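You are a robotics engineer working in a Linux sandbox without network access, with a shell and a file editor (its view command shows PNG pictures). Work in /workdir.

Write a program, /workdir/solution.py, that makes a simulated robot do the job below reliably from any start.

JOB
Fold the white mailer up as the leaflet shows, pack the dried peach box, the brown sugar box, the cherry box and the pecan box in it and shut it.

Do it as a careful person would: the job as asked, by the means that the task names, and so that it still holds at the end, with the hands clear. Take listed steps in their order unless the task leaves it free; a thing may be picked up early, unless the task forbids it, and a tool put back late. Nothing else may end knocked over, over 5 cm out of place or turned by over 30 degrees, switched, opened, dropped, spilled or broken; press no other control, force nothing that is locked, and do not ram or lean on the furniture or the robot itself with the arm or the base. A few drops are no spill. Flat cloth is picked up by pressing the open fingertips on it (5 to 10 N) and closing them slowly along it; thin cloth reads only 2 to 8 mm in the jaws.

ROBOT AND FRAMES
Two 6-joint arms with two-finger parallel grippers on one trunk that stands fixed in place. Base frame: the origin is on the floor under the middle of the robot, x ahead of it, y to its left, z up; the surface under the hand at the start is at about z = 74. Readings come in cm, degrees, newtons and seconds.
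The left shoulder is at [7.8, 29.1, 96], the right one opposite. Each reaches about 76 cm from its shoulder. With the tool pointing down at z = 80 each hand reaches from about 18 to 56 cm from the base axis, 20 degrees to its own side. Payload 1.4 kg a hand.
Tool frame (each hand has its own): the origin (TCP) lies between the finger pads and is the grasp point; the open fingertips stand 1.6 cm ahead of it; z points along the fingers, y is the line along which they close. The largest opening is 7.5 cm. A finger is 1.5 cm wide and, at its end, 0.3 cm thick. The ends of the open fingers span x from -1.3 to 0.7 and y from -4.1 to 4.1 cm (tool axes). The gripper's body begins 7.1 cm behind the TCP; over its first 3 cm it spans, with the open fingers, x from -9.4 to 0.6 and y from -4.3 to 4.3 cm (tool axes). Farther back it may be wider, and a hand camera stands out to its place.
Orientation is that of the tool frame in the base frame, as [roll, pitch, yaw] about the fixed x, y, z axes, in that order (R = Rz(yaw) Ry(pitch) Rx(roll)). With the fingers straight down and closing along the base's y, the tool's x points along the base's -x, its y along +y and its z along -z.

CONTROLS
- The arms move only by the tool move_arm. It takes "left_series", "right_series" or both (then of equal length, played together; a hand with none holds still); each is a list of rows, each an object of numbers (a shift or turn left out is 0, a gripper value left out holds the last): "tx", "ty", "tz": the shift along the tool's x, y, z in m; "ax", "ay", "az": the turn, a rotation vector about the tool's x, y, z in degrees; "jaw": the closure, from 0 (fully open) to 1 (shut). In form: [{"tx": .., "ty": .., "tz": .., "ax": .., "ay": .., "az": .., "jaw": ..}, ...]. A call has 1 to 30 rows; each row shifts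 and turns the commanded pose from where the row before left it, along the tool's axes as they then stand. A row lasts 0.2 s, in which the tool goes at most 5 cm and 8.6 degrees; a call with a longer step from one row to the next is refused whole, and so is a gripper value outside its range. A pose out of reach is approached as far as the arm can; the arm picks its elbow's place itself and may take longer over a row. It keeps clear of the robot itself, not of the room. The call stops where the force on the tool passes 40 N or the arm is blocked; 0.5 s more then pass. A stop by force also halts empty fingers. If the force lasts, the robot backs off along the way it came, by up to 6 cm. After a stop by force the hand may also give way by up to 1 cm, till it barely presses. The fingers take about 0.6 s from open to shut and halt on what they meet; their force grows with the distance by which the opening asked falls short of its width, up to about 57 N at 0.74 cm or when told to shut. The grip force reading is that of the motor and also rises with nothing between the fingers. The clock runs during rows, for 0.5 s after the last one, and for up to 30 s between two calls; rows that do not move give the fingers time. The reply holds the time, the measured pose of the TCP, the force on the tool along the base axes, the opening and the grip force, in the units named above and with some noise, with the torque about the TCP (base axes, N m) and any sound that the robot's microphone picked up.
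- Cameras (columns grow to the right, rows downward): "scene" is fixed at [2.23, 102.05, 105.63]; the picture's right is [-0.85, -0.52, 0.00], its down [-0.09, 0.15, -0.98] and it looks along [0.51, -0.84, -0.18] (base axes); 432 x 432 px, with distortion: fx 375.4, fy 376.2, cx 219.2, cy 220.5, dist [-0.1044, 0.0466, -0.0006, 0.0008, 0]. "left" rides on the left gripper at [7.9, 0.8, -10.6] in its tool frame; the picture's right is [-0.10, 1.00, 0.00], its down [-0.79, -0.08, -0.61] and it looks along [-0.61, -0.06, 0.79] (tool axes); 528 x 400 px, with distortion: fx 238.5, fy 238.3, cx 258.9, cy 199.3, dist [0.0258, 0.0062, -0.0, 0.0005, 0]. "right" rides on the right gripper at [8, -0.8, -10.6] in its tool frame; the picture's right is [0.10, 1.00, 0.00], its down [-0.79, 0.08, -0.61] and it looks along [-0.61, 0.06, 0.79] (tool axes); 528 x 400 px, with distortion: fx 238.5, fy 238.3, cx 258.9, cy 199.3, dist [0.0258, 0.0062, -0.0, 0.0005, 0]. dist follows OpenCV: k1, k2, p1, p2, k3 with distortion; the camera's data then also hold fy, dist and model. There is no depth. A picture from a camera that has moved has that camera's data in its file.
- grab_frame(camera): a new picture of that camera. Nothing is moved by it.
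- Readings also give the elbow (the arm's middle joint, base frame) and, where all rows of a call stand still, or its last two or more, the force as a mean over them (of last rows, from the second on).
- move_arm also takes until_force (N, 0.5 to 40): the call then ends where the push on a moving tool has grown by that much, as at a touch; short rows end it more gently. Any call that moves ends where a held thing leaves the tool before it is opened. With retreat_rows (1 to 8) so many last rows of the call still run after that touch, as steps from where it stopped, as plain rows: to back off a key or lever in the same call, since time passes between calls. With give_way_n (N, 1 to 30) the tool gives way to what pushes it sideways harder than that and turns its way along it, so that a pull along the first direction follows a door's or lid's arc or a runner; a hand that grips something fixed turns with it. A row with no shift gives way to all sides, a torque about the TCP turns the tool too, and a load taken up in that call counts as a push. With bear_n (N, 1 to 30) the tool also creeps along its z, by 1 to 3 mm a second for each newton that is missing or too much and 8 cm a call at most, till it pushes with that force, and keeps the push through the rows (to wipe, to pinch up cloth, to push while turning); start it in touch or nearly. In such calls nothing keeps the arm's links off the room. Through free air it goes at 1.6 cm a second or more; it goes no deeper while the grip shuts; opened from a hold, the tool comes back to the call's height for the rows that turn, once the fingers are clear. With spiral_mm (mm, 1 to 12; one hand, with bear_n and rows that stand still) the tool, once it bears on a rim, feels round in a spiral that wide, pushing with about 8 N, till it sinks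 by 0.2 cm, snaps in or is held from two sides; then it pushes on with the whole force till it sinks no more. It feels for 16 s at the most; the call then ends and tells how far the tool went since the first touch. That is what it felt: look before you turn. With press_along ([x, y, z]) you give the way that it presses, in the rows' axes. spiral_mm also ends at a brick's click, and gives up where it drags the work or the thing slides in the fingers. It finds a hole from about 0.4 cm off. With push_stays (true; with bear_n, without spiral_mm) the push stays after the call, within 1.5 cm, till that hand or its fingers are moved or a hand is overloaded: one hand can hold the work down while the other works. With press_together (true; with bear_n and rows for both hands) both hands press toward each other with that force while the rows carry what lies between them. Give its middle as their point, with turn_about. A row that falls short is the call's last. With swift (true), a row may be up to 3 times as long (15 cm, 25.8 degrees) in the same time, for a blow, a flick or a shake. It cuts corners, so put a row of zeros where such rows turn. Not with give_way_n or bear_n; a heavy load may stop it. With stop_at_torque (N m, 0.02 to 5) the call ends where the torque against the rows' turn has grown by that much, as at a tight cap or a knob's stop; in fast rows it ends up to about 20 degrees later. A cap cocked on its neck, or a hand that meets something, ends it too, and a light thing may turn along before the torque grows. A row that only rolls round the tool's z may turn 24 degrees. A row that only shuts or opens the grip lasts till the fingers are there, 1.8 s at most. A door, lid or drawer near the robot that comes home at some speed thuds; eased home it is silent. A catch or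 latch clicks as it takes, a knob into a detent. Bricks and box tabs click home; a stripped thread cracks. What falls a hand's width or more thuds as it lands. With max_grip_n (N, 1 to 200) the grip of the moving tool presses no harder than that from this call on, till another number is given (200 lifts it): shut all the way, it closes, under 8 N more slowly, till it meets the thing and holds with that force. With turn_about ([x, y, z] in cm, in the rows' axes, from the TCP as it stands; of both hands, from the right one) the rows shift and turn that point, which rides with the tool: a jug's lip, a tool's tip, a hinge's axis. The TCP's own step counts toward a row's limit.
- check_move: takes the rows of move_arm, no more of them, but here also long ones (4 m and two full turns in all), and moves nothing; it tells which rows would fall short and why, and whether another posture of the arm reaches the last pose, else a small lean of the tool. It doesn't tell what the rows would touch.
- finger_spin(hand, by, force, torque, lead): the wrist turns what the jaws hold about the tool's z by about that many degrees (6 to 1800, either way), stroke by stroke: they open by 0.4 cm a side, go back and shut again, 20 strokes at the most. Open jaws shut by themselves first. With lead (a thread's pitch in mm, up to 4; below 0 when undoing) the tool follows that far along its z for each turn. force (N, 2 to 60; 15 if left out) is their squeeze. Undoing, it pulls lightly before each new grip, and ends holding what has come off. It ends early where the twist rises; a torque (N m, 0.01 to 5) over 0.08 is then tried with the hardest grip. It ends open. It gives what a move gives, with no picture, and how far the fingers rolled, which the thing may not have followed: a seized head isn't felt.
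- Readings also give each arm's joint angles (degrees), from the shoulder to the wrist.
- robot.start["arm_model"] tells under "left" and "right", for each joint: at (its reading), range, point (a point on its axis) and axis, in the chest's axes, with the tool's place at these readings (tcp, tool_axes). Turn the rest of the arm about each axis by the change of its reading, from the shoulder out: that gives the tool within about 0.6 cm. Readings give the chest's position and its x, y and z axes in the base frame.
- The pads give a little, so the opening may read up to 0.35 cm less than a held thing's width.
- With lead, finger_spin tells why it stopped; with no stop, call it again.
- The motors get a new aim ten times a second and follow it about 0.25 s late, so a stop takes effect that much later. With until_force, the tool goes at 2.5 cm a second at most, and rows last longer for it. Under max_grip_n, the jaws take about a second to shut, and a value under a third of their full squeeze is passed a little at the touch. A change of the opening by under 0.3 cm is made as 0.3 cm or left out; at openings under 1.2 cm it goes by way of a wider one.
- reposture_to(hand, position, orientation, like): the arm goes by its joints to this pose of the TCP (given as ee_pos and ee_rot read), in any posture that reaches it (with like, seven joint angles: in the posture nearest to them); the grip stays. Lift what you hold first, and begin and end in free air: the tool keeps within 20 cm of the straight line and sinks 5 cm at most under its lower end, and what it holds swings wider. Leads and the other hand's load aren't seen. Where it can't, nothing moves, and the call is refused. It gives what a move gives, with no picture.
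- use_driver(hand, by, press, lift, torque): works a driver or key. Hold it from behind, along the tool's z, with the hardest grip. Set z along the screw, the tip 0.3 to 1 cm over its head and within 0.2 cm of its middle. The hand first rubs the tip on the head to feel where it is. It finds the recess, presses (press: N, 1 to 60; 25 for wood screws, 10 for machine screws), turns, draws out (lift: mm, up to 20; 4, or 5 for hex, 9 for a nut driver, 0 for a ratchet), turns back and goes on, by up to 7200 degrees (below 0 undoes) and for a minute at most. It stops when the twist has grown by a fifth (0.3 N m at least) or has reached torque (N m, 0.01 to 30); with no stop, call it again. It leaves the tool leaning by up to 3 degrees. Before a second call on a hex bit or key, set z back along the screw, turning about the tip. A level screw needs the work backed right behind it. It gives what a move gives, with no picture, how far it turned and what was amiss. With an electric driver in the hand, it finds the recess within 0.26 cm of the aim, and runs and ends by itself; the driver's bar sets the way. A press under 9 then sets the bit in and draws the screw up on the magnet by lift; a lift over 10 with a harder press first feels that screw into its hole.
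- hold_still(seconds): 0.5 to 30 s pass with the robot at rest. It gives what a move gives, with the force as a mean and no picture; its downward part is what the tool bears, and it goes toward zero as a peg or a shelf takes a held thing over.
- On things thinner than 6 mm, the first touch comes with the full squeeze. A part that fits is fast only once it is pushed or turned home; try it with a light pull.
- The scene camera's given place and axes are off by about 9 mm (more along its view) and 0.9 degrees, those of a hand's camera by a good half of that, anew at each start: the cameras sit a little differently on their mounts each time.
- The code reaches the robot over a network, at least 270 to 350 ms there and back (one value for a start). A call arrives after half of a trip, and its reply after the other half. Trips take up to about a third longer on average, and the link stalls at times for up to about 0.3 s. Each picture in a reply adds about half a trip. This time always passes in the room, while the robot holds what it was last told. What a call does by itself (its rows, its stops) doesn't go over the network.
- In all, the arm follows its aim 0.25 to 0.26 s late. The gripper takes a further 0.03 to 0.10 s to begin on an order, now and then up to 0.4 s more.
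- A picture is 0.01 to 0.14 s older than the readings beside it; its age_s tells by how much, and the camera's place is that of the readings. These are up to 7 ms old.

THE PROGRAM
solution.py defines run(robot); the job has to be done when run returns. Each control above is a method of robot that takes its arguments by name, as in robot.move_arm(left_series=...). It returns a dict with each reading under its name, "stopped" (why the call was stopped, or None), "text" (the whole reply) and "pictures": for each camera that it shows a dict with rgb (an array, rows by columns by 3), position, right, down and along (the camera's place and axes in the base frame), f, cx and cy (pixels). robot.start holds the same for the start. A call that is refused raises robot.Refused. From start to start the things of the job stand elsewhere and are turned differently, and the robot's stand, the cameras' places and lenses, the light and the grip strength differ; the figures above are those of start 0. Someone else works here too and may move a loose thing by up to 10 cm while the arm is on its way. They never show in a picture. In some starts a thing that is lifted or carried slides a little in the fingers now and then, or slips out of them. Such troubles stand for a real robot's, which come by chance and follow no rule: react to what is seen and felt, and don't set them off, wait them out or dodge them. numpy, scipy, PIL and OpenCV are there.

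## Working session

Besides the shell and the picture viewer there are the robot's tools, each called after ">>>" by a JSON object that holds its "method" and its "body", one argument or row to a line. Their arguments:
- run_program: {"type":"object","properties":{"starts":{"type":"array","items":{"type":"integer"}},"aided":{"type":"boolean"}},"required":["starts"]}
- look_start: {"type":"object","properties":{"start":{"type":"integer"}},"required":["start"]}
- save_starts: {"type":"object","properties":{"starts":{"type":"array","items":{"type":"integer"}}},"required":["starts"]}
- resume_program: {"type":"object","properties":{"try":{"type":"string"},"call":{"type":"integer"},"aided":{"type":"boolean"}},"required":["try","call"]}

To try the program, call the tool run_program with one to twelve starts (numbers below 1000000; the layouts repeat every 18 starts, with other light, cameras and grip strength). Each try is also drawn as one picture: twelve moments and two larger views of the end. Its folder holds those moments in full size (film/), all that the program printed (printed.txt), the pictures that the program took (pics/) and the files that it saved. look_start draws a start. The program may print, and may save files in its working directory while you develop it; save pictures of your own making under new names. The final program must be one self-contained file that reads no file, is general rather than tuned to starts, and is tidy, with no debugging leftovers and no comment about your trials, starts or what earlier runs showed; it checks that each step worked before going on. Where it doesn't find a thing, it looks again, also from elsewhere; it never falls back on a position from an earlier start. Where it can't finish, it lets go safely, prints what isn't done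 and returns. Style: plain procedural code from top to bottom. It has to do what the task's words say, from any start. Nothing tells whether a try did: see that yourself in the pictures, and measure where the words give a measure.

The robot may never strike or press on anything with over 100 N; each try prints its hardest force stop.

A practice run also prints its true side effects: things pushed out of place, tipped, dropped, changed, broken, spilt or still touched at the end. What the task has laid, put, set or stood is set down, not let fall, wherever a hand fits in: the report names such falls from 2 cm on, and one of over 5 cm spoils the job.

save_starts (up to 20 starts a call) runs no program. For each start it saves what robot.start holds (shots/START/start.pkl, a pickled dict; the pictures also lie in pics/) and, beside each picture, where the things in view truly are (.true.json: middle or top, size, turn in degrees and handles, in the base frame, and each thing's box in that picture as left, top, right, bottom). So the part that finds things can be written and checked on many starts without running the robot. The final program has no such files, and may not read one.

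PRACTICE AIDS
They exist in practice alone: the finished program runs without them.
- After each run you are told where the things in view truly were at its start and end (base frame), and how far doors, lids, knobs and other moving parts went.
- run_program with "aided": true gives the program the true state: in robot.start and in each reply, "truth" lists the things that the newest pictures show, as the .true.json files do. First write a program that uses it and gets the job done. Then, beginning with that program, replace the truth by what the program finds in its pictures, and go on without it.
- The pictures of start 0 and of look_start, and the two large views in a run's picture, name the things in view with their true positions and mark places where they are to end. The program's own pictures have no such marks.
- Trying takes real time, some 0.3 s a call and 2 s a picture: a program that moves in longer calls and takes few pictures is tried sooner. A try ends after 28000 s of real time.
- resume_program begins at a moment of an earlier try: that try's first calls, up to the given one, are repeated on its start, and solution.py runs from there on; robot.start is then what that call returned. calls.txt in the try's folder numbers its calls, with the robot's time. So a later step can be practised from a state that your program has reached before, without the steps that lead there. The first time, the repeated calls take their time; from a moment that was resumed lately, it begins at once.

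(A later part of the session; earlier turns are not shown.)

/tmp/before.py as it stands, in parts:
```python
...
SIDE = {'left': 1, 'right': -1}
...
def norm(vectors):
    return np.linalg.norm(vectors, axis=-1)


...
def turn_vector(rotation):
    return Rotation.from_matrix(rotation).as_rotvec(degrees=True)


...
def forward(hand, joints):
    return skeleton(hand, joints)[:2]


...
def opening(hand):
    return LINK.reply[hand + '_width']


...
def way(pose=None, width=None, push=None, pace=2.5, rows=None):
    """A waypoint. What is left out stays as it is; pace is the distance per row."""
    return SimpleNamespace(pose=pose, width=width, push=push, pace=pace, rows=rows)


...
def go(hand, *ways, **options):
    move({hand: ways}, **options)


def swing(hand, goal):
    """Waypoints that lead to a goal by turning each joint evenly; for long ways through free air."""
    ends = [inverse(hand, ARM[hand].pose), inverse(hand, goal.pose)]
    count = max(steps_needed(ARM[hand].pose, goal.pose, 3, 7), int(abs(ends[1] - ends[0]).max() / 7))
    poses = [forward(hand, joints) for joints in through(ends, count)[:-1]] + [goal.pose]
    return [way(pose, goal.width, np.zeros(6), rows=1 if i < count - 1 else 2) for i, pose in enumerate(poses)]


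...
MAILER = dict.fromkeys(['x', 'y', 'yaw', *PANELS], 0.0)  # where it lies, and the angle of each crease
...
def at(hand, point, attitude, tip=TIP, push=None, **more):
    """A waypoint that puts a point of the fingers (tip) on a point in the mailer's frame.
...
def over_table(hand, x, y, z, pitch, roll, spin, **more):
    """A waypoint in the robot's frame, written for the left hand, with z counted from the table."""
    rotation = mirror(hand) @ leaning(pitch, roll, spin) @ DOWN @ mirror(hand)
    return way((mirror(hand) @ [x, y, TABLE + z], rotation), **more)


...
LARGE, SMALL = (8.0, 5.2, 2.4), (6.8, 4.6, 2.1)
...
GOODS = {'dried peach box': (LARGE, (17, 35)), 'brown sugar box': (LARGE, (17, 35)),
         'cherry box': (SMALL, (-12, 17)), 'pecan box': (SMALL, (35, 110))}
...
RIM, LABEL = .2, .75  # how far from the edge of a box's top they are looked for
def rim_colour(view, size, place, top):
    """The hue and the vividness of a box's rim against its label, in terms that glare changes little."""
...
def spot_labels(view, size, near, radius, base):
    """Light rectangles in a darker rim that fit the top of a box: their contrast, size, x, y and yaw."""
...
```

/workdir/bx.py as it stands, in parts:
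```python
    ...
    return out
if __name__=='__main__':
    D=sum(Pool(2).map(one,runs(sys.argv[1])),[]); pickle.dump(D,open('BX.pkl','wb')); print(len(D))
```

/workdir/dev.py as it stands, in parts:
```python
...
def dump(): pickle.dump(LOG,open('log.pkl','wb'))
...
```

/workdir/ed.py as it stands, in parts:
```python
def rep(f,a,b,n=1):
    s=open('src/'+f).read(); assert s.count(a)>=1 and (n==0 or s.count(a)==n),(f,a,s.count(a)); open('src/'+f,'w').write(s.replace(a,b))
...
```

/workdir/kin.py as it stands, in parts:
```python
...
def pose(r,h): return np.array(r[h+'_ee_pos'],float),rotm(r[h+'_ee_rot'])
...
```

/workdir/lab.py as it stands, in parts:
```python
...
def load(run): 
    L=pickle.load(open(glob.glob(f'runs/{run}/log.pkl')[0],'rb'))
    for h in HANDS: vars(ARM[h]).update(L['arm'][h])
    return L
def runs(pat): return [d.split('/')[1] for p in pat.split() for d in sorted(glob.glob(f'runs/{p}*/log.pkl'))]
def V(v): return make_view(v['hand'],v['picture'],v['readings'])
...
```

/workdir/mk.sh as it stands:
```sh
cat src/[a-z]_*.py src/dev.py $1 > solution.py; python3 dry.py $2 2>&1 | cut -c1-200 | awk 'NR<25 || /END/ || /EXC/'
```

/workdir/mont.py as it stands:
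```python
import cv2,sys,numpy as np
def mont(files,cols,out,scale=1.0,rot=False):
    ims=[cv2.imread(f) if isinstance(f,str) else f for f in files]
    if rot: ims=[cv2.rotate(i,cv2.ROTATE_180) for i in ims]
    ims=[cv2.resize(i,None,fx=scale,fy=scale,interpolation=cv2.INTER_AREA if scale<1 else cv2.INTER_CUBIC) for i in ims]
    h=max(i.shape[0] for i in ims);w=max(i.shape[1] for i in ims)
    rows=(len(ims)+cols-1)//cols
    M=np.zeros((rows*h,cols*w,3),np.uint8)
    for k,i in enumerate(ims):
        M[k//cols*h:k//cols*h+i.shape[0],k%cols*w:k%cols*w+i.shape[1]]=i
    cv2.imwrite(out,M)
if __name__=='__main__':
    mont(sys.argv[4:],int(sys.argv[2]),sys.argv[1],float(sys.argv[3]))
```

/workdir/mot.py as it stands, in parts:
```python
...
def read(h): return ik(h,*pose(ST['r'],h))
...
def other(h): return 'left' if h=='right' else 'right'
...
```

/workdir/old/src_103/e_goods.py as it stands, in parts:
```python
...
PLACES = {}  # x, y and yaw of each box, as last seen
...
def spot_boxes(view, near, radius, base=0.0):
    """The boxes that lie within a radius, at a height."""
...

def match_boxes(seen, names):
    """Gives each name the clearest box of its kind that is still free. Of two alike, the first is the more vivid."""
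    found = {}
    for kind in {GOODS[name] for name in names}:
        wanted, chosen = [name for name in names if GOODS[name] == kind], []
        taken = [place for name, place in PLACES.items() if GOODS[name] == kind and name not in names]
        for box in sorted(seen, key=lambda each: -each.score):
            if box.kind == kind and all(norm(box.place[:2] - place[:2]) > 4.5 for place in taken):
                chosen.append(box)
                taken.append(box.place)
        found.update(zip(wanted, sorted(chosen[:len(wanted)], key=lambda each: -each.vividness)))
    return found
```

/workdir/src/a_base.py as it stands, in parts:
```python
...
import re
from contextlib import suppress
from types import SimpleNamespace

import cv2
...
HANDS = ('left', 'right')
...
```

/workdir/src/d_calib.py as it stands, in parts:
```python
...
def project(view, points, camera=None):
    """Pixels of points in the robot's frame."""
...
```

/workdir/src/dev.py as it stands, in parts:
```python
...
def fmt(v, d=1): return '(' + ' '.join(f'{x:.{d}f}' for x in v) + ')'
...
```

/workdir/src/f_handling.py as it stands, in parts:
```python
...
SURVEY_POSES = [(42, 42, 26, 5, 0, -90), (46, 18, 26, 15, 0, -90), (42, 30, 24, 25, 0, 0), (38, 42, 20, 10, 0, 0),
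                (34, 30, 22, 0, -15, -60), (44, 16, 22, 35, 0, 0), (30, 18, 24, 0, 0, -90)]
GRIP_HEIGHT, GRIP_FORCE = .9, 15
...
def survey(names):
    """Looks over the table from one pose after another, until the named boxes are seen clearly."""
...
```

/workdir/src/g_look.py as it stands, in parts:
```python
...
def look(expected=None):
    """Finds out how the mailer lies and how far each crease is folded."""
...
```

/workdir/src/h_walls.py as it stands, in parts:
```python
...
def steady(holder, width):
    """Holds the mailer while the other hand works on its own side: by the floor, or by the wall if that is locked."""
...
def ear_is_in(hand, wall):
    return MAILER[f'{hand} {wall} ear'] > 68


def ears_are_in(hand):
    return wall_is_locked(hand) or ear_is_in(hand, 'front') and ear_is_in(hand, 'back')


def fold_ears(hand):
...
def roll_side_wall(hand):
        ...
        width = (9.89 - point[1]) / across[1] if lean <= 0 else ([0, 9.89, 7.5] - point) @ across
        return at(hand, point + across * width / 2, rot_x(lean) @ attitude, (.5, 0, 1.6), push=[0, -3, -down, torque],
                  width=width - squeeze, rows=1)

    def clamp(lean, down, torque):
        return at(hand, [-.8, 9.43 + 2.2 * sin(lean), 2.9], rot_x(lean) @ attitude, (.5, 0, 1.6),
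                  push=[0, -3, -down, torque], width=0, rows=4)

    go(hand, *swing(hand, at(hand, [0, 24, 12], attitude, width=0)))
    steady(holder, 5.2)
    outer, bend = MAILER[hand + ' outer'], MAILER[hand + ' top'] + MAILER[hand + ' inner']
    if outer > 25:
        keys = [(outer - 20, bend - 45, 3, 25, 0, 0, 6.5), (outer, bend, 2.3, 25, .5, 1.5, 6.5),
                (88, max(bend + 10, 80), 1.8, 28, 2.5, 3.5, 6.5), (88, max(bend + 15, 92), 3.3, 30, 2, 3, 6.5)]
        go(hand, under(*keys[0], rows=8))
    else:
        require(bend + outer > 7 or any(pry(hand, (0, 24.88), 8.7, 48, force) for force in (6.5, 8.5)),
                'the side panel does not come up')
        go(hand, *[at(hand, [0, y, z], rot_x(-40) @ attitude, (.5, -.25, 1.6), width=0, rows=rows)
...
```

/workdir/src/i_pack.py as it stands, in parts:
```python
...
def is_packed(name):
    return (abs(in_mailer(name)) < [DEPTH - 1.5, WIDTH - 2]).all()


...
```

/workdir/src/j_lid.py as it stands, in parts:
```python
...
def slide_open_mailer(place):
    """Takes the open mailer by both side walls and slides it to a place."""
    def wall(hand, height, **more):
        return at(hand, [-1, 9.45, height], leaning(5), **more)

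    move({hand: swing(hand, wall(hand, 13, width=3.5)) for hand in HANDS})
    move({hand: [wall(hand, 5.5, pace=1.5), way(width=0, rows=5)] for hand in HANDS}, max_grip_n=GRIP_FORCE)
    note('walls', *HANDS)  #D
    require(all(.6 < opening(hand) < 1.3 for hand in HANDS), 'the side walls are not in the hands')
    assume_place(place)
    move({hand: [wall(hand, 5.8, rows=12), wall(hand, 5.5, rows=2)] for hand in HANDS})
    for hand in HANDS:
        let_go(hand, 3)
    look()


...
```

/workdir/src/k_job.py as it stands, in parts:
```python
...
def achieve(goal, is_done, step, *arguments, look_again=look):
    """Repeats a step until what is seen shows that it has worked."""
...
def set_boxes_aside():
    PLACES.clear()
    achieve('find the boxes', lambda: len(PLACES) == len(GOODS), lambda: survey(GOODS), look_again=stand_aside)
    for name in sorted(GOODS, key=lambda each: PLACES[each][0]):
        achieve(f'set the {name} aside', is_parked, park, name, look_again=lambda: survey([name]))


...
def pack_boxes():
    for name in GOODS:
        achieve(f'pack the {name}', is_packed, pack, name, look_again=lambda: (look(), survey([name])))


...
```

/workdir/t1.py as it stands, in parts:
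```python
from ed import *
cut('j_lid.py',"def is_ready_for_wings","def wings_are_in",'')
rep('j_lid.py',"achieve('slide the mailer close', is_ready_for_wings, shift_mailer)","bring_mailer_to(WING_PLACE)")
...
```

```bash
cd /workdir; export OMP_NUM_THREADS=1; cat lab.py; env -u OMP_NUM_THREADS nproc; ls runs | grep -E '^(09[0-9]|10[0-9])' | cut -c1-3 | uniq -c | paste -s
```

```text
import glob
exec(''.join(open(f).read() for f in sorted(glob.glob('src/[a-z]_*.py'))+['src/dev.py']))
from mont import mont
def load(run): 
    L=pickle.load(open(glob.glob(f'runs/{run}/log.pkl')[0],'rb'))
    for h in HANDS: vars(ARM[h]).update(L['arm'][h])
    return L
def runs(pat): return [d.split('/')[1] for p in pat.split() for d in sorted(glob.glob(f'runs/{p}*/log.pkl'))]
def V(v): return make_view(v['hand'],v['picture'],v['readings'])
def _samples(k,d=.5):
    P=np.array(PANELS[k][3],np.float32); lo,hi=P.min(0),P.max(0)
    G=[(x,y) for x in np.arange(lo[0],hi[0],d) for y in np.arange(lo[1],hi[1],d) if cv2.pointPolygonTest(P,(float(x),float(y)),False)>=0]
    E=[a+(b-a)*t for a,b in zip(P,np.roll(P,-1,0)) for t in np.arange(0,1,d/np.linalg.norm(b-a))]
    return np.c_[np.array(G+E),np.zeros(len(G+E))]
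SAMP={}; BACK={v:k for k,v in SHORT.items()}
def boxd(X,lo,hi):
    d=np.maximum(np.array(lo)-X,X-hi); return np.linalg.norm(np.maximum(d,0),axis=1)+np.minimum(d.max(1),0)
def hand_dist(X,w):
    x,y,z=X.T; y=abs(y); t=1.6-z
    return {'fin':np.max([x-.6,(-.5-1.29*t-x)/1.63,-9.2-x,w/2-y,(y-w/2-.23-.3*t)/1.04,-t,t-7.9],0),'body':boxd(X,[-9.4,-4.3,-8.5],[.6,4.3,-6.3]),
       'wr':boxd(X,[-7.4,-3,-20],[-1.4,3,-8.5]),'cam':boxd(X,[7.2,-2.2,-13],[10.2,2.2,-10]),'rod':boxd(X,[-2,-1.2,-12.5],[8,1.2,-10.5])}
def chk(h,g,ang=None,skip=(),lim=1,w=None):
    if not SAMP: SAMP.update({k:_samples(k) for k in PANELS})
    w=(g.width or 0) if w is None else w; p,R=g.pose; out=[]
    if ang is not None:
        for k,s,Q in zip(PANELS,*panel_poses(dict(MAILER,**{BACK[a]:b for a,b in ang.items()}))):
            for n,d in hand_dist((SAMP[k]@Q.T+s-p)@R,w).items():
                if d.min()-.14<lim and not(SHORT.get(k,k) in skip and n=='fin'): out.append(f'{n}-{SHORT.get(k,k)}:{d.min()-.14:.1f}')
    H=np.array([[x,s*y,z] for s in (1,-1) for x,y,z in ((-9,w/2+2.4,-5.3),(.6,w/2+2.4,-5.3),(-9.4,4.3,-6.3),(.6,4.3,-6.3),(10.6,2.2,-10),(10.6,2.2,-13))])@R.T+p
    return f"{inverse(h,g.pose).round().astype(int)} m{margin(h,g.pose):.0f} z{H[:,2].min()-74:.1f} "+' '.join(out)
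def goto(L,c):
    e=[e for e in L['log'] if e[0]<=c and 'left_ee_pos' in e[2]][-1]; LINK.reply=e[2]; MAILER.update(e[5]['MAILER'])
    for h in HANDS: vars(ARM[h]).update(e[4][h],command=([x for x in L['log'] if x[0]>e[0]]+[e])[0][4][h]['command'])
    t={}; [t.update(x[3]) for x in L['log'] if x[0]<=c]; return t
2
      1 090	      1 091	     12 092	      1 093	      1 094	      1 095	      1 096	      1 097	      1 098	      1 099	     12 100	      1 101	     12 102	      6 103	      6 104	      1 105
```

```bash
cd /workdir; export OMP_NUM_THREADS=1; cat > sv.py <<'E'
from lab import *
import sys
from multiprocessing import Pool
# every detection in the survey views, with the true box at that spot
def one(run):
    cv2.setNumThreads(1); L=load(run); out=[]
    for v in L['views']:
        h=v['hand']; p=forward(h,v['readings'][h][0])[0]
        k=[i for i,s in enumerate(SURVEY_POSES) if norm(over_table(h,*s).pose[0]-p)<4 and norm(turn_vector(over_table(h,*s).pose[1].T@forward(h,v['readings'][h][0])[1]))<12]
        if not k or v['call']<66: continue
        view=V(v); spots=[]; near=(47,27*SIDE[h])
        for rough in sorted(spot_labels(view,LARGE,near,34,0)+spot_labels(view,SMALL,near,34,0),reverse=True):
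            if any(norm(np.subtract(rough[2:4],s))<4 for s in spots): continue
            spots.append(rough[2:4])
            ex=[max(spot_labels(view,size,rough[2:],1,0),default=None) for size in (SMALL,LARGE)]
            who=[n for n in GOODS if n in v['truth'] and norm(np.subtract(v['truth'][n][:2],rough[2:4]))<3.5]
            out.append(dict(run=run,call=v['call'],pose=k[0],who=who[0] if who else None,rough=rough,ex=ex,dist=norm(view.camera[0]-[*rough[2:4],76]),c=[x and rim_colour(view,x[1],x[2:],x[1][2]) for x in ex]))
    return out
if __name__=='__main__':
    D=sum(Pool(2).map(one,runs(sys.argv[1])),[]); pickle.dump(D,open('SV.pkl','wb')); print(len(D))
E
time python3 sv.py "088 092 100 103 104"; python3 - <<'E'
import pickle,numpy as np
np.set_printoptions(precision=2,suppress=True,linewidth=200)
D=pickle.load(open('/workdir/SV.pkl','rb'))
for n in ('dried peach box','brown sugar box','cherry box','pecan box',None):
    X=np.array([[d['ex'][0][0] if d['ex'][0] else 0,d['ex'][1][0] if d['ex'][1] else 0,*(d['c'][0] or (np.nan,)*2),*(d['c'][1] or (np.nan,)*2),d['dist']] for d in D if d['who']==n])
    X=np.c_[X,X[:,0]/(X[:,0]+X[:,1]+1e-9)]
    print(n,len(X)); print(np.nanpercentile(X,[0,5,50,95,100],axis=0))
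for d in D:
    if d['run']=='104_start59' and 230<d['call']<246: print(d['who'],d['pose'],[x and round(x[0],2) for x in d['ex']],[x and np.array(x) for x in d['c']],round(d['dist']))
E
```

```text
428
dried peach box 97
[[ 0.    0.57  9.01  0.59 20.29  0.55 30.03  0.  ]
 [ 0.    0.64 17.08  0.61 22.55  0.59 31.99  0.  ]
 [ 0.    0.85 26.56  0.86 27.17  0.92 36.09  0.  ]
 [ 0.37  1.23 36.84  1.06 31.23  1.07 40.61  0.29]
 [ 0.37  1.24 38.3   1.07 35.    1.18 43.53  0.34]]
brown sugar box 107
[[ 0.    0.37 11.07  0.21 14.88  0.27 29.8   0.  ]
 [ 0.    0.54 17.17  0.33 18.29  0.28 32.78  0.  ]
 [ 0.    1.12 24.36  0.49 23.57  0.45 37.3   0.  ]
 [ 0.42  1.44 27.24  0.6  27.19  0.58 51.76  0.26]
 [ 0.44  1.56 30.11  0.63 27.48  0.66 54.02  0.41]]
cherry box 109
[[ 0.45  0.   -0.58  0.3   6.38  0.23 32.2   0.36]
 [ 0.47  0.    0.87  0.41 11.47  0.29 32.42  0.38]
 [ 1.04  0.48  5.09  0.66 26.58  0.49 37.27  0.67]
 [ 1.47  0.86 14.76  0.82 44.53  0.61 46.56  1.  ]
 [ 1.57  0.92 22.24  0.89 50.12  0.76 50.78  1.  ]]
pecan box 110
[[ 0.58  0.   48.52  0.14 -1.12  0.26 32.67  0.47]
 [ 0.64  0.   53.92  0.16  9.48  0.29 33.12  0.49]
 [ 0.88  0.41 64.74  0.26 22.76  0.5  38.31  0.67]
 [ 1.09  0.88 78.13  0.4  35.85  0.71 50.98  1.  ]
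 [ 1.17  0.96 97.1   0.46 39.93  0.81 58.94  1.  ]]
None 5
[[   0.      0.   -147.54    0.36 -144.88    0.31   35.81    0.  ]
 [   0.07    0.07 -120.91    0.36 -118.51    0.33   39.77    0.1 ]
 [   0.4     0.37   30.83    0.41   31.1     0.48   56.96    0.52]
 [   0.43    0.38   36.27    1.95   32.72    0.88   57.18    0.91]
 [   0.44    0.38   37.09    2.22   32.97    0.95   57.18    1.  ]]
dried peach box 0 [None, np.float32(0.97)] [None, array([28.47,  0.96], dtype=float32)] 40
cherry box 0 [np.float32(0.48), np.float32(0.77)] [array([14.16,  0.75], dtype=float32), array([17.73,  0.5 ], dtype=float32)] 37
brown sugar box 0 [None, np.float32(0.81)] [None, array([21.71,  0.42], dtype=float32)] 43
pecan box 0 [np.float32(0.79), None] [array([60.12,  0.19], dtype=float32), None] 39
real	2m29.295s
user	3m38.047s
sys	0m11.117s
```

```bash
cd /workdir; export OMP_NUM_THREADS=1; python3 - <<'E'
import pickle,numpy as np
np.set_printoptions(precision=2,suppress=True,linewidth=200)
D=pickle.load(open('/workdir/SV.pkl','rb'))
for d in D:
    s,l=[float(x[0]) if x else 0 for x in d['ex']]
    if .25<s/(s+l+1e-9)<.47 or d['who'] is None: print(d['run'],d['call'],(d['who'] or '-')[:3],d['pose'],f'{s:.2f} {l:.2f}',*[x and np.array(x) for x in d['c']],round(d['dist']),np.array(d['rough'][2:]))
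E
```

```text
088_start18 69 dri 0 0.37 0.74 [24.59  0.69] [21.57  0.95] 37 [42.14 36.61  5.  ]
088_start19 573 bro 3 0.44 1.26 [24.36  0.63] [23.63  0.66] 32 [ 38.6 -30.2   0. ]
088_start22 69 dri 0 0.37 1.04 [28.27  1.06] [27.54  0.99] 42 [52.47 28.68 95.  ]
088_start27 69 - 0 0.00 0.38 None [30.9   0.31] 56 [18.66 11.27 95.  ]
092_start28 561 bro 0 0.36 0.82 [17.19  0.3 ] [23.81  0.43] 36 [ 46.2 -39.2   0. ]
092_start30 81 dri 3 0.37 0.99 [31.15  0.95] [27.64  1.02] 35 [40.9  26.13 85.  ]
092_start30 538 che 0 0.46 0.62 [13.77  0.87] [17.72  0.61] 38 [33.6 39.4  0. ]
092_start30 539 bro 0 0.36 0.67 [11.07  0.21] [17.9   0.35] 37 [ 45.44 -38.98   5.  ]
092_start33 69 dri 0 0.36 0.85 [22.94  0.89] [23.92  0.86] 38 [43.23 36.57 35.  ]
092_start36 69 dri 0 0.36 0.73 [20.68  0.62] [26.36  0.82] 37 [42.04 36.69 10.  ]
092_start38 276 che 0 0.60 0.74 [11.24  0.6 ] [13.94  0.38] 37 [34.2 39.2  0. ]
100_start41 70 bro 0 0.40 1.15 [21.54  0.53] [21.89  0.56] 43 [ 51.25 -26.57 175.  ]
100_start45 77 dri 2 0.36 0.90 [28.86  1.07] [31.23  1.01] 38 [50.61 15.33 20.  ]
100_start45 120 dri 2 0.37 0.90 [29.77  0.85] [31.23  1.01] 37 [50.61 15.33 20.  ]
100_start48 81 dri 3 0.36 1.03 [25.86  0.71] [29.3   0.99] 35 [41.1  26.11 85.  ]
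100_start51 70 bro 0 0.37 1.01 [24.98  0.53] [26.29  0.5 ] 54 [ 63.75 -14.91 100.  ]
100_start51 81 dri 3 0.37 1.03 [22.63  0.97] [27.53  1.01] 31 [43.18 36.29 35.  ]
103_start54 69 dri 0 0.35 0.69 [23.22  0.97] [26.31  0.95] 38 [42.2 36.6  0. ]
103_start59 69 dri 0 0.35 0.98 [27.26  1.01] [28.65  0.9 ] 40 [55.48 34.49 85.  ]
103_start59 77 dri 2 0.37 1.07 [36.04  0.6 ] [23.85  0.64] 38 [55.27 34.31 85.  ]
104_start41 70 bro 0 0.40 1.13 [25.76  0.58] [22.9   0.57] 43 [ 51.25 -26.57 175.  ]
104_start51 70 bro 0 0.35 1.01 [25.05  0.54] [25.97  0.51] 54 [ 63.95 -14.87 100.  ]
104_start51 81 dri 3 0.37 1.03 [21.09  0.94] [28.83  0.97] 31 [43.18 36.29 35.  ]
104_start59 69 dri 0 0.35 0.98 [25.69  0.88] [28.08  0.93] 40 [55.68 34.47 85.  ]
104_start59 77 dri 2 0.36 1.07 [38.3   0.62] [25.29  0.65] 38 [55.47 34.29 85.  ]
104_start59 118 - 0 0.44 0.00 [30.05  0.36] None 57 [17.2 11.6 90. ]
104_start59 126 dri 2 0.37 1.07 [36.98  0.7 ] [26.88  0.65] 38 [55.27 34.31 85.  ]
104_start59 173 dri 2 0.37 1.07 [31.91  0.59] [25.34  0.66] 38 [55.47 34.29 85.  ]
104_start59 242 che 0 0.48 0.77 [14.16  0.75] [17.73  0.5 ] 37 [34. 39.  0.]
104_start59 515 che 0 0.47 0.79 [15.16  0.73] [17.59  0.52] 37 [34.  39.2  0. ]
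104_start59 683 che 0 0.46 0.76 [20.57  0.73] [22.03  0.49] 37 [34.  39.2  0. ]
104_start59 787 che 0 0.48 0.77 [21.29  0.73] [19.81  0.49] 38 [34.  39.2  0. ]
104_start59 787 - 0 0.40 0.37 [37.09  0.42] [32.97  0.49] 57 [17.4 12.  90. ]
104_start59 800 bro 3 0.36 0.52 [25.11  0.44] [21.72  0.46] 33 [ 45.87 -38.78  25.  ]
104_start59 803 - 4 0.35 0.37 [-147.54    2.22] [-144.88    0.95] 36 [15.76 27.09 75.  ]
104_start59 891 che 0 0.46 0.78 [22.24  0.77] [20.63  0.5 ] 37 [34.  39.2  0. ]
104_start59 891 - 0 0.43 0.38 [31.61  0.41] [31.3   0.47] 57 [17.4 11.8 90. ]
104_start59 995 che 0 0.45 0.76 [21.93  0.76] [22.85  0.49] 37 [34.  39.2  0. ]
104_start59 1099 che 0 0.45 0.79 [21.76  0.76] [17.85  0.52] 37 [34.  39.2  0. ]
```

```bash
cd /workdir; export OMP_NUM_THREADS=1; cat > t.py <<'E'
from lab import *
from PIL import Image
ims=[]
for run,call,p in (('104_start59',242,(34,39,0)),('092_start30',538,(33.6,39.4,0)),('092_start38',276,(34.2,39.2,0))):
    L=load(run); v=[v for v in L['views'] if v['call']==call][0]; view=V(v)
    c=project(view,[*p[:2],76.1]).astype(int); im=np.asarray(v['picture']['rgb'],np.uint8)
    crop=cv2.resize(im[c[1]-45:c[1]+45,c[0]-50:c[0]+50],None,fx=4,fy=4,interpolation=cv2.INTER_CUBIC)
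    for ins in (RIM,LABEL):
        for a,b in ((1,0),(-1,0),(0,1),(0,-1)):
            q=(project(view,[p[0]+a*(3.4-ins),p[1]+b*(2.3-ins),76.1])-c+[50.5,45.5])*4; cv2.circle(crop,q.astype(int).tolist(),2,(0,255,0),-1)
    ims.append(crop); print(c)
Image.fromarray(np.hstack(ims)).save('v/a.png')
E
python3 t.py
```

```text
[191 118]
[191 118]
[188 118]
```

View /workdir/v/a.png

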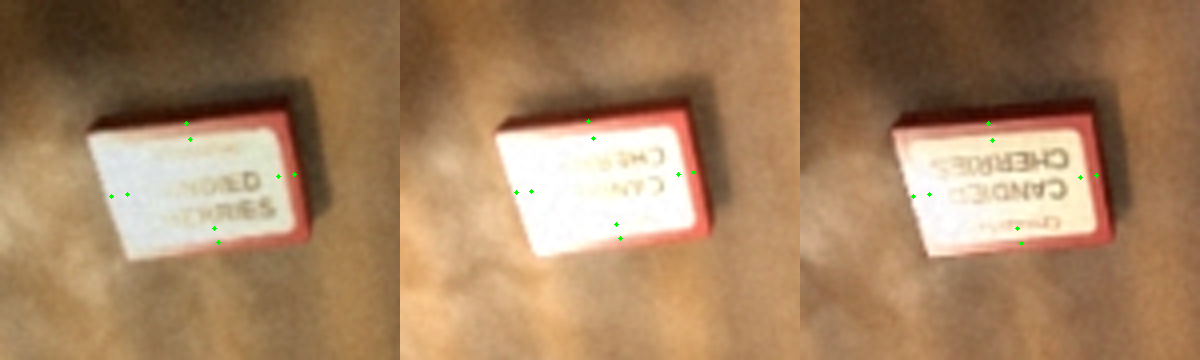

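```bash
cd /workdir; export OMP_NUM_THREADS=1; cat ed.py; python3 - <<'E'
from ed import *
s=open('src/e_goods.py').read(); i=s.index('def match_boxes')
open('src/e_goods.py','w').write(s[:i]+'''def same_spot(place, other):
    return norm(place[:2] - other[:2]) < 4.5


def match_boxes(seen, names):
    """Shares the boxes seen out among the names, a spot to each; glare can make a box pass for another kind.

    Of two alike, the first is the more vivid.
    """
    def is_free(box):
        clearer = [other.place for other in seen if other.kind == box.kind and other.score > box.score]
        known = [place for name, place in PLACES.items()
                 if name not in names and not (is_packed(name) and GOODS[name][0] > box.kind[0])]
        return not any(same_spot(box.place, place) for place in clearer + known)

    def merit(choice):
        boxes = [box for box in choice if box]
        if any(same_spot(a.place, b.place) for a, b in combinations(boxes, 2)):
            return -1
        return sum(1 + box.score - .01 * i * box.vividness for i, box in enumerate(boxes))

    options = [[None] + [box for box in seen if box.kind == GOODS[name] and is_free(box)] for name in names]
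    return {name: box for name, box in zip(names, max(product(*options), key=merit)) if box}


''')
rep('a_base.py',"from contextlib import suppress\n","from contextlib import suppress\nfrom itertools import combinations, product\n")
rep('k_job.py',"""    for name in sorted(GOODS, key=lambda each: PLACES[each][0]):
        achieve(f'set the {name} aside', is_parked, park, name, look_again=lambda: survey([name]))
""","""    # The second round is for a box that a later look has shown to be in the way again.
    for name in 2 * sorted(GOODS, key=lambda each: PLACES[each][0]):
        achieve(f'set the {name} aside', is_parked, park, name, look_again=lambda: survey(GOODS))
""")
rep('k_job.py',"""    for name in GOODS:
        achieve(f'pack the {name}', is_packed, pack, name, look_again=lambda: (look(), survey([name])))
""","""    for i, name in enumerate(GOODS):
        achieve(f'pack the {name}', is_packed, pack, name, look_again=lambda: (look(), survey(list(GOODS)[i:])))
""")
rep('j_lid.py',"way(width=0, rows=5)] for hand in HANDS}, max_grip_n=GRIP_FORCE)","way(width=0, rows=8)] for hand in HANDS}, max_grip_n=GRIP_FORCE)")
rep('j_lid.py',"all(.6 < opening(hand) < 1.3 for hand in HANDS)","all(.6 < opening(hand) < 1.7 for hand in HANDS)")
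E
python3 - <<'E'
import pickle,numpy as np
for r,c in (('104_start52',684),('104_start41',688),('104_start41',718)):
    L=pickle.load(open(f'/workdir/runs/{r}/calls.pkl','rb'))['log']
    for e in L:
        if c-2<=e[0]<=c+4 and e[1]=='move_arm': print(r,e[0],e[2]['t'],[e[2][h+k] for h in ('left','right') for k in ('_width','_gripper_force')],{k:v for k,v in e[3].items() if 'top' in k or 'inner' in k})
E
cat > t.py <<'E'
from lab import *
L=load('104_start59'); MAILER.update(x=39,y=-5,yaw=-12)
for c0 in (242,515,683,787,891):
    seen=[]
    for v in L['views']:
        if c0<=v['call']<c0+26:
            h=v['hand']; p=forward(h,v['readings'][h][0])[0]
            if any(norm(over_table(h,*s).pose[0]-p)<4 for s in SURVEY_POSES): seen+=spot_boxes(V(v),(47,27*SIDE[h]),34)
    print(c0,len(seen),{n[:3]:(fmt(b.place,0),round(float(b.score),2)) for n,b in match_boxes(seen,GOODS).items()})
E
python3 t.py; sed -n '/== raise_back_wall/,/== fold_ears/p' runs/104_start51/o.txt | cut -c1-170
```

```text
def rep(f,a,b,n=1):
    s=open('src/'+f).read(); assert s.count(a)>=1 and (n==0 or s.count(a)==n),(f,a,s.count(a)); open('src/'+f,'w').write(s.replace(a,b))
def cut(f,a,b,new):
    s=open('src/'+f).read(); i=s.index(a); j=s.index(b,i+1) if b else len(s); open('src/'+f,'w').write(s[:i]+new+s[j:])
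104_start52 682 966.6 [3.5, 0.0, 3.5, 0.1] {'right top': 93.4, 'left top': 93.1, 'right inner': 86.1, 'left inner': 86.3}
104_start52 684 969.8 [1.5, 0.0, 1.43, 0.1] {'left top': 93.1, 'right top': 93.4, 'right inner': 86.1, 'left inner': 86.3}
104_start52 686 971.5 [0.88, 30.8, 0.92, 16.4] {'left top': 93.1, 'right top': 93.7, 'right inner': 86.6, 'left inner': 87.2}
104_start52 688 973.5 [3.4, 0.1, 0.92, 16.6] {'left top': 92.1, 'right top': 93.7, 'right inner': 86.6, 'left inner': 87.4}
104_start41 686 1037.3 [3.51, 0.1, 3.51, 0.2] {'left top': 93.7, 'right top': 93.2, 'left inner': 85.7, 'right inner': 86.2}
104_start41 688 1040.6 [1.4, 0.3, 1.4, 0.2] {'right top': 93.2, 'left top': 93.6, 'left inner': 85.8, 'right inner': 86.2}
104_start41 690 1042.5 [0.94, 17.2, 0.94, 18.1] {'right top': 93.3, 'left top': 93.7, 'left inner': 86.7, 'right inner': 87.0}
104_start41 692 1044.7 [3.43, 0.0, 0.94, 18.4] {'right top': 93.3, 'left top': 92.6, 'left inner': 86.8, 'right inner': 87.0}
104_start41 716 1074.5 [3.51, 0.1, 3.51, 0.0] {'left top': 92.6, 'right top': 92.3, 'left inner': 86.8, 'right inner': 87.1}
104_start41 718 1078.0 [1.12, 0.5, 1.14, 0.1] {'left top': 92.5, 'right top': 92.3, 'right inner': 87.1, 'left inner': 86.9}
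104_start41 720 1082.0 [0.94, 17.3, 0.94, 14.5] {'left top': 92.6, 'right top': 92.3, 'right inner': 88.0, 'left inner': 87.7}
104_start41 722 1084.2 [3.04, 0.1, 0.94, 14.0] {'left top': 91.6, 'right top': 92.3, 'right inner': 88.0, 'left inner': 87.9}
242 4 {'dri': ('(56 34 80)', 0.93), 'bro': ('(34 39 2)', 0.77), 'pec': ('(33 -37 78)', 0.79)}
515 10 {'dri': ('(46 39 0)', 1.2), 'bro': ('(52 -21 166)', 1.25), 'che': ('(34 39 0)', 0.66), 'pec': ('(33 -37 78)', 0.79)}
683 10 {'dri': ('(46 39 0)', 1.24), 'bro': ('(46 -39 0)', 1.36), 'che': ('(34 39 0)', 0.65), 'pec': ('(33 -37 78)', 0.8)}
787 11 {'dri': ('(46 39 0)', 1.19), 'bro': ('(46 -39 0)', 1.36), 'che': ('(34 39 0)', 0.66), 'pec': ('(33 -37 78)', 0.79)}
891 10 {'dri': ('(46 39 0)', 1.24), 'bro': ('(46 -39 0)', 1.34), 'che': ('(34 39 0)', 0.65), 'pec': ('(33 -37 78)', 0.79)}
297 == raise_back_wall B=89 L=-46 lbe=-45 lW=22 rbe=-45 
303 135 F=134 l(-2.4 4.3 4.8) e(0.3 -0.4 0.4) F(2 1 -2) r(1.1 4.5 0.3) e(-1.0 0.0 0.0) F(-2 1 -17) 
305 over F=141 lfe=-13 rfe=-13 l(-3.8 3.8 2.8) e(-2.6 -0.9 1.0) F(7 -0 -18) 
320 == raise_front_wall F=82 lfe=-1 rfe=-1 
320 TROUBLE the pictures show that it has not worked require:814 
350 == look_around 
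356 135 F=136 l(-1.6 4.5 5.2) e(1.0 -0.3 0.8) F(2 -1 -4) r(1.6 4.4 0.4) e(-0.5 -0.1 0.1) F(-2 0 -18) 
358 over F=161 lfe=-77 rfe=-77 l(0.2 4.1 2.9) e(1.2 -0.6 1.0) F(4 -1 -16) 
373 == raise_front_wall F=93 lfe=-41 rfe=-41 
379 brace F=86 B=86 r(-0.1 3.7 0.5) e(-0.2 -0.3 -0.1) F(-0 -0 -12) w7.45 
385 pinch B=85 L=-59 lbe=161 lW=31 l(5.8 6.1 2.6) e(0.0 0.7 -0.5) F(0 -3 -1) w1.68 
394 brace B=86 lbe=93 lW=22 r(-0.3 3.9 0.5) e(-0.2 -0.1 -0.1) F(0 -1 -15) w7.49 
400 pinch F=82 lfe=166 M(40.3 -1.3 0.0 -3.4) l(-5.5 5.7 2.9) e(0.2 0.3 -0.1) F(-1 -1 -0) w1.64 
414 == fold_ears F=86 L=-55 lfe=88 
```

```bash
cd /workdir; export OMP_NUM_THREADS=1; python3 - <<'E'
import pickle,numpy as np,glob
rows=[]
for d in sorted(sum((glob.glob(f'runs/{p}*') for p in ('088','092','100','103','104')),[])):
    L=pickle.load(open(d+'/calls.pkl','rb')); 
    for l in open(d+'/o.txt'):
        if '== fold_ears' in l:
            c=int(l.split()[0]); M=L['snaps'][c][1]['MAILER']; t={}; [t.update(e[3]) for e in L['log'] if e[0]<=c]
            h='right' if M['left outer']>80 else 'left'
            r=[M[h+' front ear'],t[h+' front ear'],M[h+' back ear'],t[h+' back ear']]; rows.append(r)
            if min(r)<81 or max(r)>97: print(d[5:],h,np.round(r))
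print(len(rows)); print(np.percentile(rows,[0,5,50,95,100],axis=0).round())
E
```

```text
104_start59 right [89. 87. 69. 66.]
95
[[86. 85. 69. 66.]
 [86. 86. 89. 87.]
 [89. 87. 93. 92.]
 [91. 89. 96. 94.]
 [91. 90. 97. 96.]]
```

```bash
cd /workdir; export OMP_NUM_THREADS=1; python3 - <<'E'
from ed import *
rep('h_walls.py',"ear'] > 68","ear'] > 78")
rep('h_walls.py',"""    go(hand, *swing(hand, at(hand, [0, 24, 12], attitude, width=0)))
    steady(holder, 5.2)
""","""    if MAILER[hand + ' outer'] < 25 and not ears_are_in(hand):
        fold_ears(hand)
    go(hand, *swing(hand, at(hand, [0, 24, 12], attitude, width=0)))
    steady(holder, 5.2)
""")
E
sh mk.sh x0.py | grep -v FAR | tail -4
```

```text
The mailer is folded, packed and shut.
SLAB make_room:1802>set_boxes_aside:1797>park:984>set_down:952>carry:946 4.0 right 1
SLAB make_room:1802>set_boxes_aside:1797>park:984>set_down:953 3.0 right 6
END real 9 cpu 9 842
```

>>> {"method": "run_program", "body": {
  "starts": [59,64,65,66,67,68,69,70,71,72,73,74],
  "aided": true
}}

```text
start 59: the program ran to its end; ended at 1275 s after 844 calls; force stops 0; side effects: none; picture: runs/106_start59/film.png
truly, at the start (base frame, cm): white mailer middle [39.6, -4.9, 74.1], turned -103.0 degrees; dried peach box middle [57.0, 34.0, 75.2], turned 83.0 degrees; white mailer inside top [40.0, -5.0, 74.3], turned -103.0 degrees; brown sugar box middle [52.3, -26.9, 75.2], turned 175.0 degrees; cherry box middle [50.6, 23.7, 75.0], turned 6.0 degrees; pecan box middle [33.8, -37.4, 75.0], turned -101.0 degrees; white mailer right wall top middle [35.7, -21.9, 74.1], turned to 0.0 degrees (shut 90.0, open 0.0); white mailer right outer wall middle [36.6, -18.1, 74.1], turned to -0.0 degrees (shut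 90.0, open 0.0); white mailer right inner wall middle [34.9, -25.8, 74.1], turned to 0.0 degrees (shut 90.0, open 0.0); white mailer right back ear middle [46.3, -19.0, 74.1], turned to 0.0 degrees (shut 90.0, open 0.0); white mailer right front ear middle [27.5, -14.7, 74.1], turned to -0.0 degrees (shut 90.0, open 0.0); white mailer back wall middle [49.2, -7.1, 74.1], turned to -0.0 degrees (shut 90.0, open 0.0); white mailer right lid wing middle [56.0, -20.4, 74.1], turned to 0.0 degrees (shut 90.0, open 0.0); white mailer left front ear middle [32.9, 9.2, 74.1], turned to -0.0 degrees (shut 90.0, open 0.0); white mailer front wall middle [30.1, -2.7, 74.1], turned to 0.0 degrees (shut 90.0, open 0.0); white mailer left wall top middle [43.5, 12.2, 74.1], turned to 0.0 degrees (shut 90.0, open 0.0)
truly, at the end (base frame, cm): white mailer left wall top middle [40.3, 9.4, 81.4], turned to 92.5 degrees (shut 90.0, open 0.0); white mailer right wall top middle [40.1, -9.6, 81.4], turned to 93.0 degrees (shut 90.0, open 0.0); white mailer left lid wing middle [40.5, 8.6, 78.5], turned to 89.2 degrees (shut 90.0, open 0.0); white mailer left outer wall middle [40.3, 9.8, 77.8], turned to 89.6 degrees (shut 90.0, open 0.0); white mailer right lid wing middle [40.2, -8.8, 78.5], turned to 89.2 degrees (shut 90.0, open 0.0); white mailer left inner wall middle [40.3, 9.0, 77.8], turned to 87.0 degrees (shut 90.0, open 0.0); white mailer right outer wall middle [40.1, -9.9, 77.8], turned to 89.6 degrees (shut 90.0, open 0.0); white mailer right inner wall middle [40.1, -9.2, 77.8], turned to 86.4 degrees (shut 90.0, open 0.0); white mailer lid middle [40.3, -0.1, 81.2], turned to 91.5 degrees (shut 90.0, open 0.0); white mailer back wall middle [46.3, -0.2, 77.8], turned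 to 90.8 degrees (shut 90.0, open 0.0); white mailer front wall middle [34.0, 0.0, 77.8], turned to 89.6 degrees (shut 90.0, open 0.0); mailer leaflet middle [76.5, 31.9, 87.3], turned -89.0 degrees
truly, parts that move: white mailer right wall top turns from 90 (shut) to 0 (open) degrees: 0 at the start, 0 to 99.7 on the way, 93 at the end; white mailer right outer wall turns from 90 (shut) to 0 (open) degrees: -0 at the start, -0.4 to 90.4 on the way, 89.6 at the end; white mailer right inner wall turns from 90 (shut) to 0 (open) degrees: 0 at the start, 0 to 108.3 on the way, 86.4 at the end; white mailer right back ear turns from 90 (shut) to 0 (open) degrees: 0 at the start, -78.9 to 151.9 on the way, 89.6 at the end; white mailer right front ear turns from 90 (shut) to 0 (open) degrees: -0 at the start, -75.6 to 163.1 on the way, 89.6 at the end; white mailer back wall turns from 90 (shut) to 0 (open) degrees: -0 at the start, -0 to 161.9 on the way, 90.8 at the end; white mailer right lid wing turns from 90 (shut) to 0 (open) degrees: 0 at the start, 0 to 96.2 on the way, 89.2 at the end; white mailer left front ear turns from 90 (shut) to 0 (open) degrees: -0 at the start, -75.6 to 161.6 on the way, 89.6 at the end
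The mailer is folded, packed and shut.

start 64: the program ran to its end; ended at 1437 s after 956 calls; force stops 0; side effects: none; picture: runs/106_start64/film.png
truly, at the start (base frame, cm): white mailer middle [31.8, 10.4, 74.1], turned -90.0 degrees; dried peach box middle [43.3, 41.5, 75.2], turned -77.0 degrees; white mailer inside top [32.2, 10.4, 74.3], turned -90.0 degrees; brown sugar box middle [41.1, -27.2, 75.2], turned 154.0 degrees; cherry box middle [52.4, 31.4, 75.0], turned 131.0 degrees; pecan box middle [45.3, -17.7, 75.0], turned -161.0 degrees; white mailer right outer wall middle [31.8, -3.1, 74.1], turned to -0.0 degrees (shut 90.0, open 0.0); white mailer right front ear middle [22.2, -1.9, 74.1], turned to -0.0 degrees (shut 90.0, open 0.0); white mailer right wall top middle [31.9, -7.1, 74.1], turned to 0.0 degrees (shut 90.0, open 0.0); white mailer right inner wall middle [31.9, -11.0, 74.1], turned to 0.0 degrees (shut 90.0, open 0.0); white mailer right back ear middle [41.5, -1.8, 74.1], turned to 0.0 degrees (shut 90.0, open 0.0); white mailer front wall middle [22.0, 10.4, 74.1], turned to 0.0 degrees (shut 90.0, open 0.0); white mailer left outer wall middle [31.7, 23.9, 74.1], turned to 0.0 degrees (shut 90.0, open 0.0); white mailer left front ear middle [22.1, 22.6, 74.1], turned to -0.0 degrees (shut 90.0, open 0.0); white mailer left wall top middle [31.7, 27.9, 74.1], turned to 0.0 degrees (shut 90.0, open 0.0); white mailer back wall middle [41.6, 10.4, 74.1], turned to -0.0 degrees (shut 90.0, open 0.0)
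truly, at the end (base frame, cm): white mailer left wall top middle [40.7, 9.7, 81.4], turned to 92.3 degrees (shut 90.0, open 0.0); white mailer right wall top middle [39.3, -9.3, 81.4], turned to 92.9 degrees (shut 90.0, open 0.0); white mailer left lid wing middle [40.8, 8.9, 78.5], turned to 89.2 degrees (shut 90.0, open 0.0); white mailer right lid wing middle [39.5, -8.5, 78.5], turned to 89.2 degrees (shut 90.0, open 0.0); white mailer left outer wall middle [40.8, 10.0, 77.8], turned to 89.6 degrees (shut 90.0, open 0.0); white mailer right outer wall middle [39.2, -9.6, 77.8], turned to 89.6 degrees (shut 90.0, open 0.0); white mailer left inner wall middle [40.7, 9.3, 77.8], turned to 87.1 degrees (shut 90.0, open 0.0); white mailer right inner wall middle [39.3, -8.9, 77.8], turned to 86.5 degrees (shut 90.0, open 0.0); white mailer lid middle [40.1, 0.2, 81.2], turned to 91.5 degrees (shut 90.0, open 0.0); white mailer front wall middle [33.8, 0.7, 77.8], turned to 89.6 degrees (shut 90.0, open 0.0); white mailer back wall middle [46.1, -0.2, 77.8], turned to 90.8 degrees (shut 90.0, open 0.0); mailer leaflet middle [69.5, 42.9, 87.3], turned -89.0 degrees
truly, parts that move: white mailer right outer wall turns from 90 (shut) to 0 (open) degrees: -0 at the start, -0.5 to 90.4 on the way, 89.6 at the end; white mailer right front ear turns from 90 (shut) to 0 (open) degrees: -0 at the start, -76.9 to 169 on the way, 89.6 at the end; white mailer right wall top turns from 90 (shut) to 0 (open) degrees: 0 at the start, 0 to 99.7 on the way, 92.9 at the end; white mailer right inner wall turns from 90 (shut) to 0 (open) degrees: 0 at the start, 0 to 110.4 on the way, 86.5 at the end; white mailer right back ear turns from 90 (shut) to 0 (open) degrees: 0 at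 the start, -78.9 to 156.6 on the way, 89.6 at the end; white mailer front wall turns from 90 (shut) to 0 (open) degrees: 0 at the start, 0 to 161 on the way, 89.6 at the end; white mailer left outer wall turns from 90 (shut) to 0 (open) degrees: 0 at the start, 0 to 90.4 on the way, 89.6 at the end; white mailer left front ear turns from 90 (shut) to 0 (open) degrees: -0 at the start, -76.9 to 164 on the way, 89.6 at the end
While trying to lock the left wall: the pictures show that it has not worked
The mailer is folded, packed and shut.

start 65: the program ran to its end; ended at 1257 s after 842 calls; force stops 0; side effects: none; picture: runs/106_start65/film.png
truly, at the start (base frame, cm): white mailer middle [37.9, -6.5, 74.1], turned -96.0 degrees; dried peach box middle [35.8, 30.9, 75.2], turned 167.0 degrees; white mailer inside top [38.3, -6.5, 74.3], turned -96.0 degrees; brown sugar box middle [53.1, -36.9, 75.2], turned -61.0 degrees; cherry box middle [50.0, 30.1, 75.0], turned -112.0 degrees; pecan box middle [53.4, -27.7, 75.0], turned -7.0 degrees; white mailer right front ear middle [27.1, -17.8, 74.1], turned to -0.0 degrees (shut 90.0, open 0.0); white mailer front wall middle [28.1, -5.5, 74.1], turned to 0.0 degrees (shut 90.0, open 0.0); white mailer right outer wall middle [36.6, -19.9, 74.1], turned to -0.0 degrees (shut 90.0, open 0.0); white mailer left front ear middle [29.4, 6.6, 74.1], turned to -0.0 degrees (shut 90.0, open 0.0); white mailer right wall top middle [36.2, -23.9, 74.1], turned to 0.0 degrees (shut 90.0, open 0.0); white mailer right inner wall middle [35.8, -27.8, 74.1], turned to 0.0 degrees (shut 90.0, open 0.0); white mailer right back ear middle [46.3, -19.6, 74.1], turned to 0.0 degrees (shut 90.0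, open 0.0); white mailer left outer wall middle [39.2, 6.9, 74.1], turned to 0.0 degrees (shut 90.0, open 0.0); white mailer left wall top middle [39.6, 10.9, 74.1], turned to 0.0 degrees (shut 90.0, open 0.0); white mailer back wall middle [47.6, -7.5, 74.1], turned to -0.0 degrees (shut 90.0, open 0.0)
truly, at the end (base frame, cm): white mailer left wall top middle [39.8, 9.3, 81.4], turned to 91.9 degrees (shut 90.0, open 0.0); white mailer right wall top middle [39.5, -9.7, 81.4], turned to 92.3 degrees (shut 90.0, open 0.0); white mailer left lid wing middle [39.9, 8.5, 78.5], turned to 89.2 degrees (shut 90.0, open 0.0); white mailer right lid wing middle [39.7, -8.9, 78.5], turned to 89.2 degrees (shut 90.0, open 0.0); white mailer left outer wall middle [39.8, 9.7, 77.8], turned to 89.6 degrees (shut 90.0, open 0.0); white mailer left inner wall middle [39.8, 8.9, 77.8], turned to 87.6 degrees (shut 90.0, open 0.0); white mailer right outer wall middle [39.5, -10.0, 77.8], turned to 89.6 degrees (shut 90.0, open 0.0); white mailer right inner wall middle [39.6, -9.3, 77.8], turned to 87.1 degrees (shut 90.0, open 0.0); white mailer lid middle [39.7, -0.2, 81.2], turned to 91.4 degrees (shut 90.0, open 0.0); white mailer back wall middle [45.8, -0.3, 77.8], turned to 90.8 degrees (shut 90.0, open 0.0); white mailer front wall middle [33.5, -0.1, 77.8], turned to 89.5 degrees (shut 90.0, open 0.0); mailer leaflet middle [70.2, 30.4, 87.3], turned -88.0 degrees
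truly, parts that move: white mailer right front ear turns from 90 (shut) to 0 (open) degrees: -0 at the start, -75.9 to 166.3 on the way, 89.6 at the end; white mailer front wall turns from 90 (shut) to 0 (open) degrees: 0 at the start, 0 to 160.8 on the way, 89.5 at the end; white mailer right outer wall turns from 90 (shut) to 0 (open) degrees: -0 at the start, -1.4 to 90.4 on the way, 89.6 at the end; white mailer left front ear turns from 90 (shut) to 0 (open) degrees: -0 at the start, -76.2 to 161.1 on the way, 89.6 at the end; white mailer right wall top turns from 90 (shut) to 0 (open) degrees: 0 at the start, 0 to 99.7 on the way, 92.3 at the end; white mailer right inner wall turns from 90 (shut) to 0 (open) degrees: 0 at the start, 0 to 102.2 on the way, 87.1 at the end; white mailer right back ear turns from 90 (shut) to 0 (open) degrees: 0 at the start, -78.9 to 158.1 on the way, 89.6 at the end; white mailer left outer wall turns from 90 (shut) to 0 (open) degrees: 0 at the start, 0 to 90.8 on the way, 89.6 at the end
The mailer is folded, packed and shut.

start 66: the program ran to its end; ended at 1233 s after 872 calls; force stops 0; side effects: none; picture: runs/106_start66/film.png
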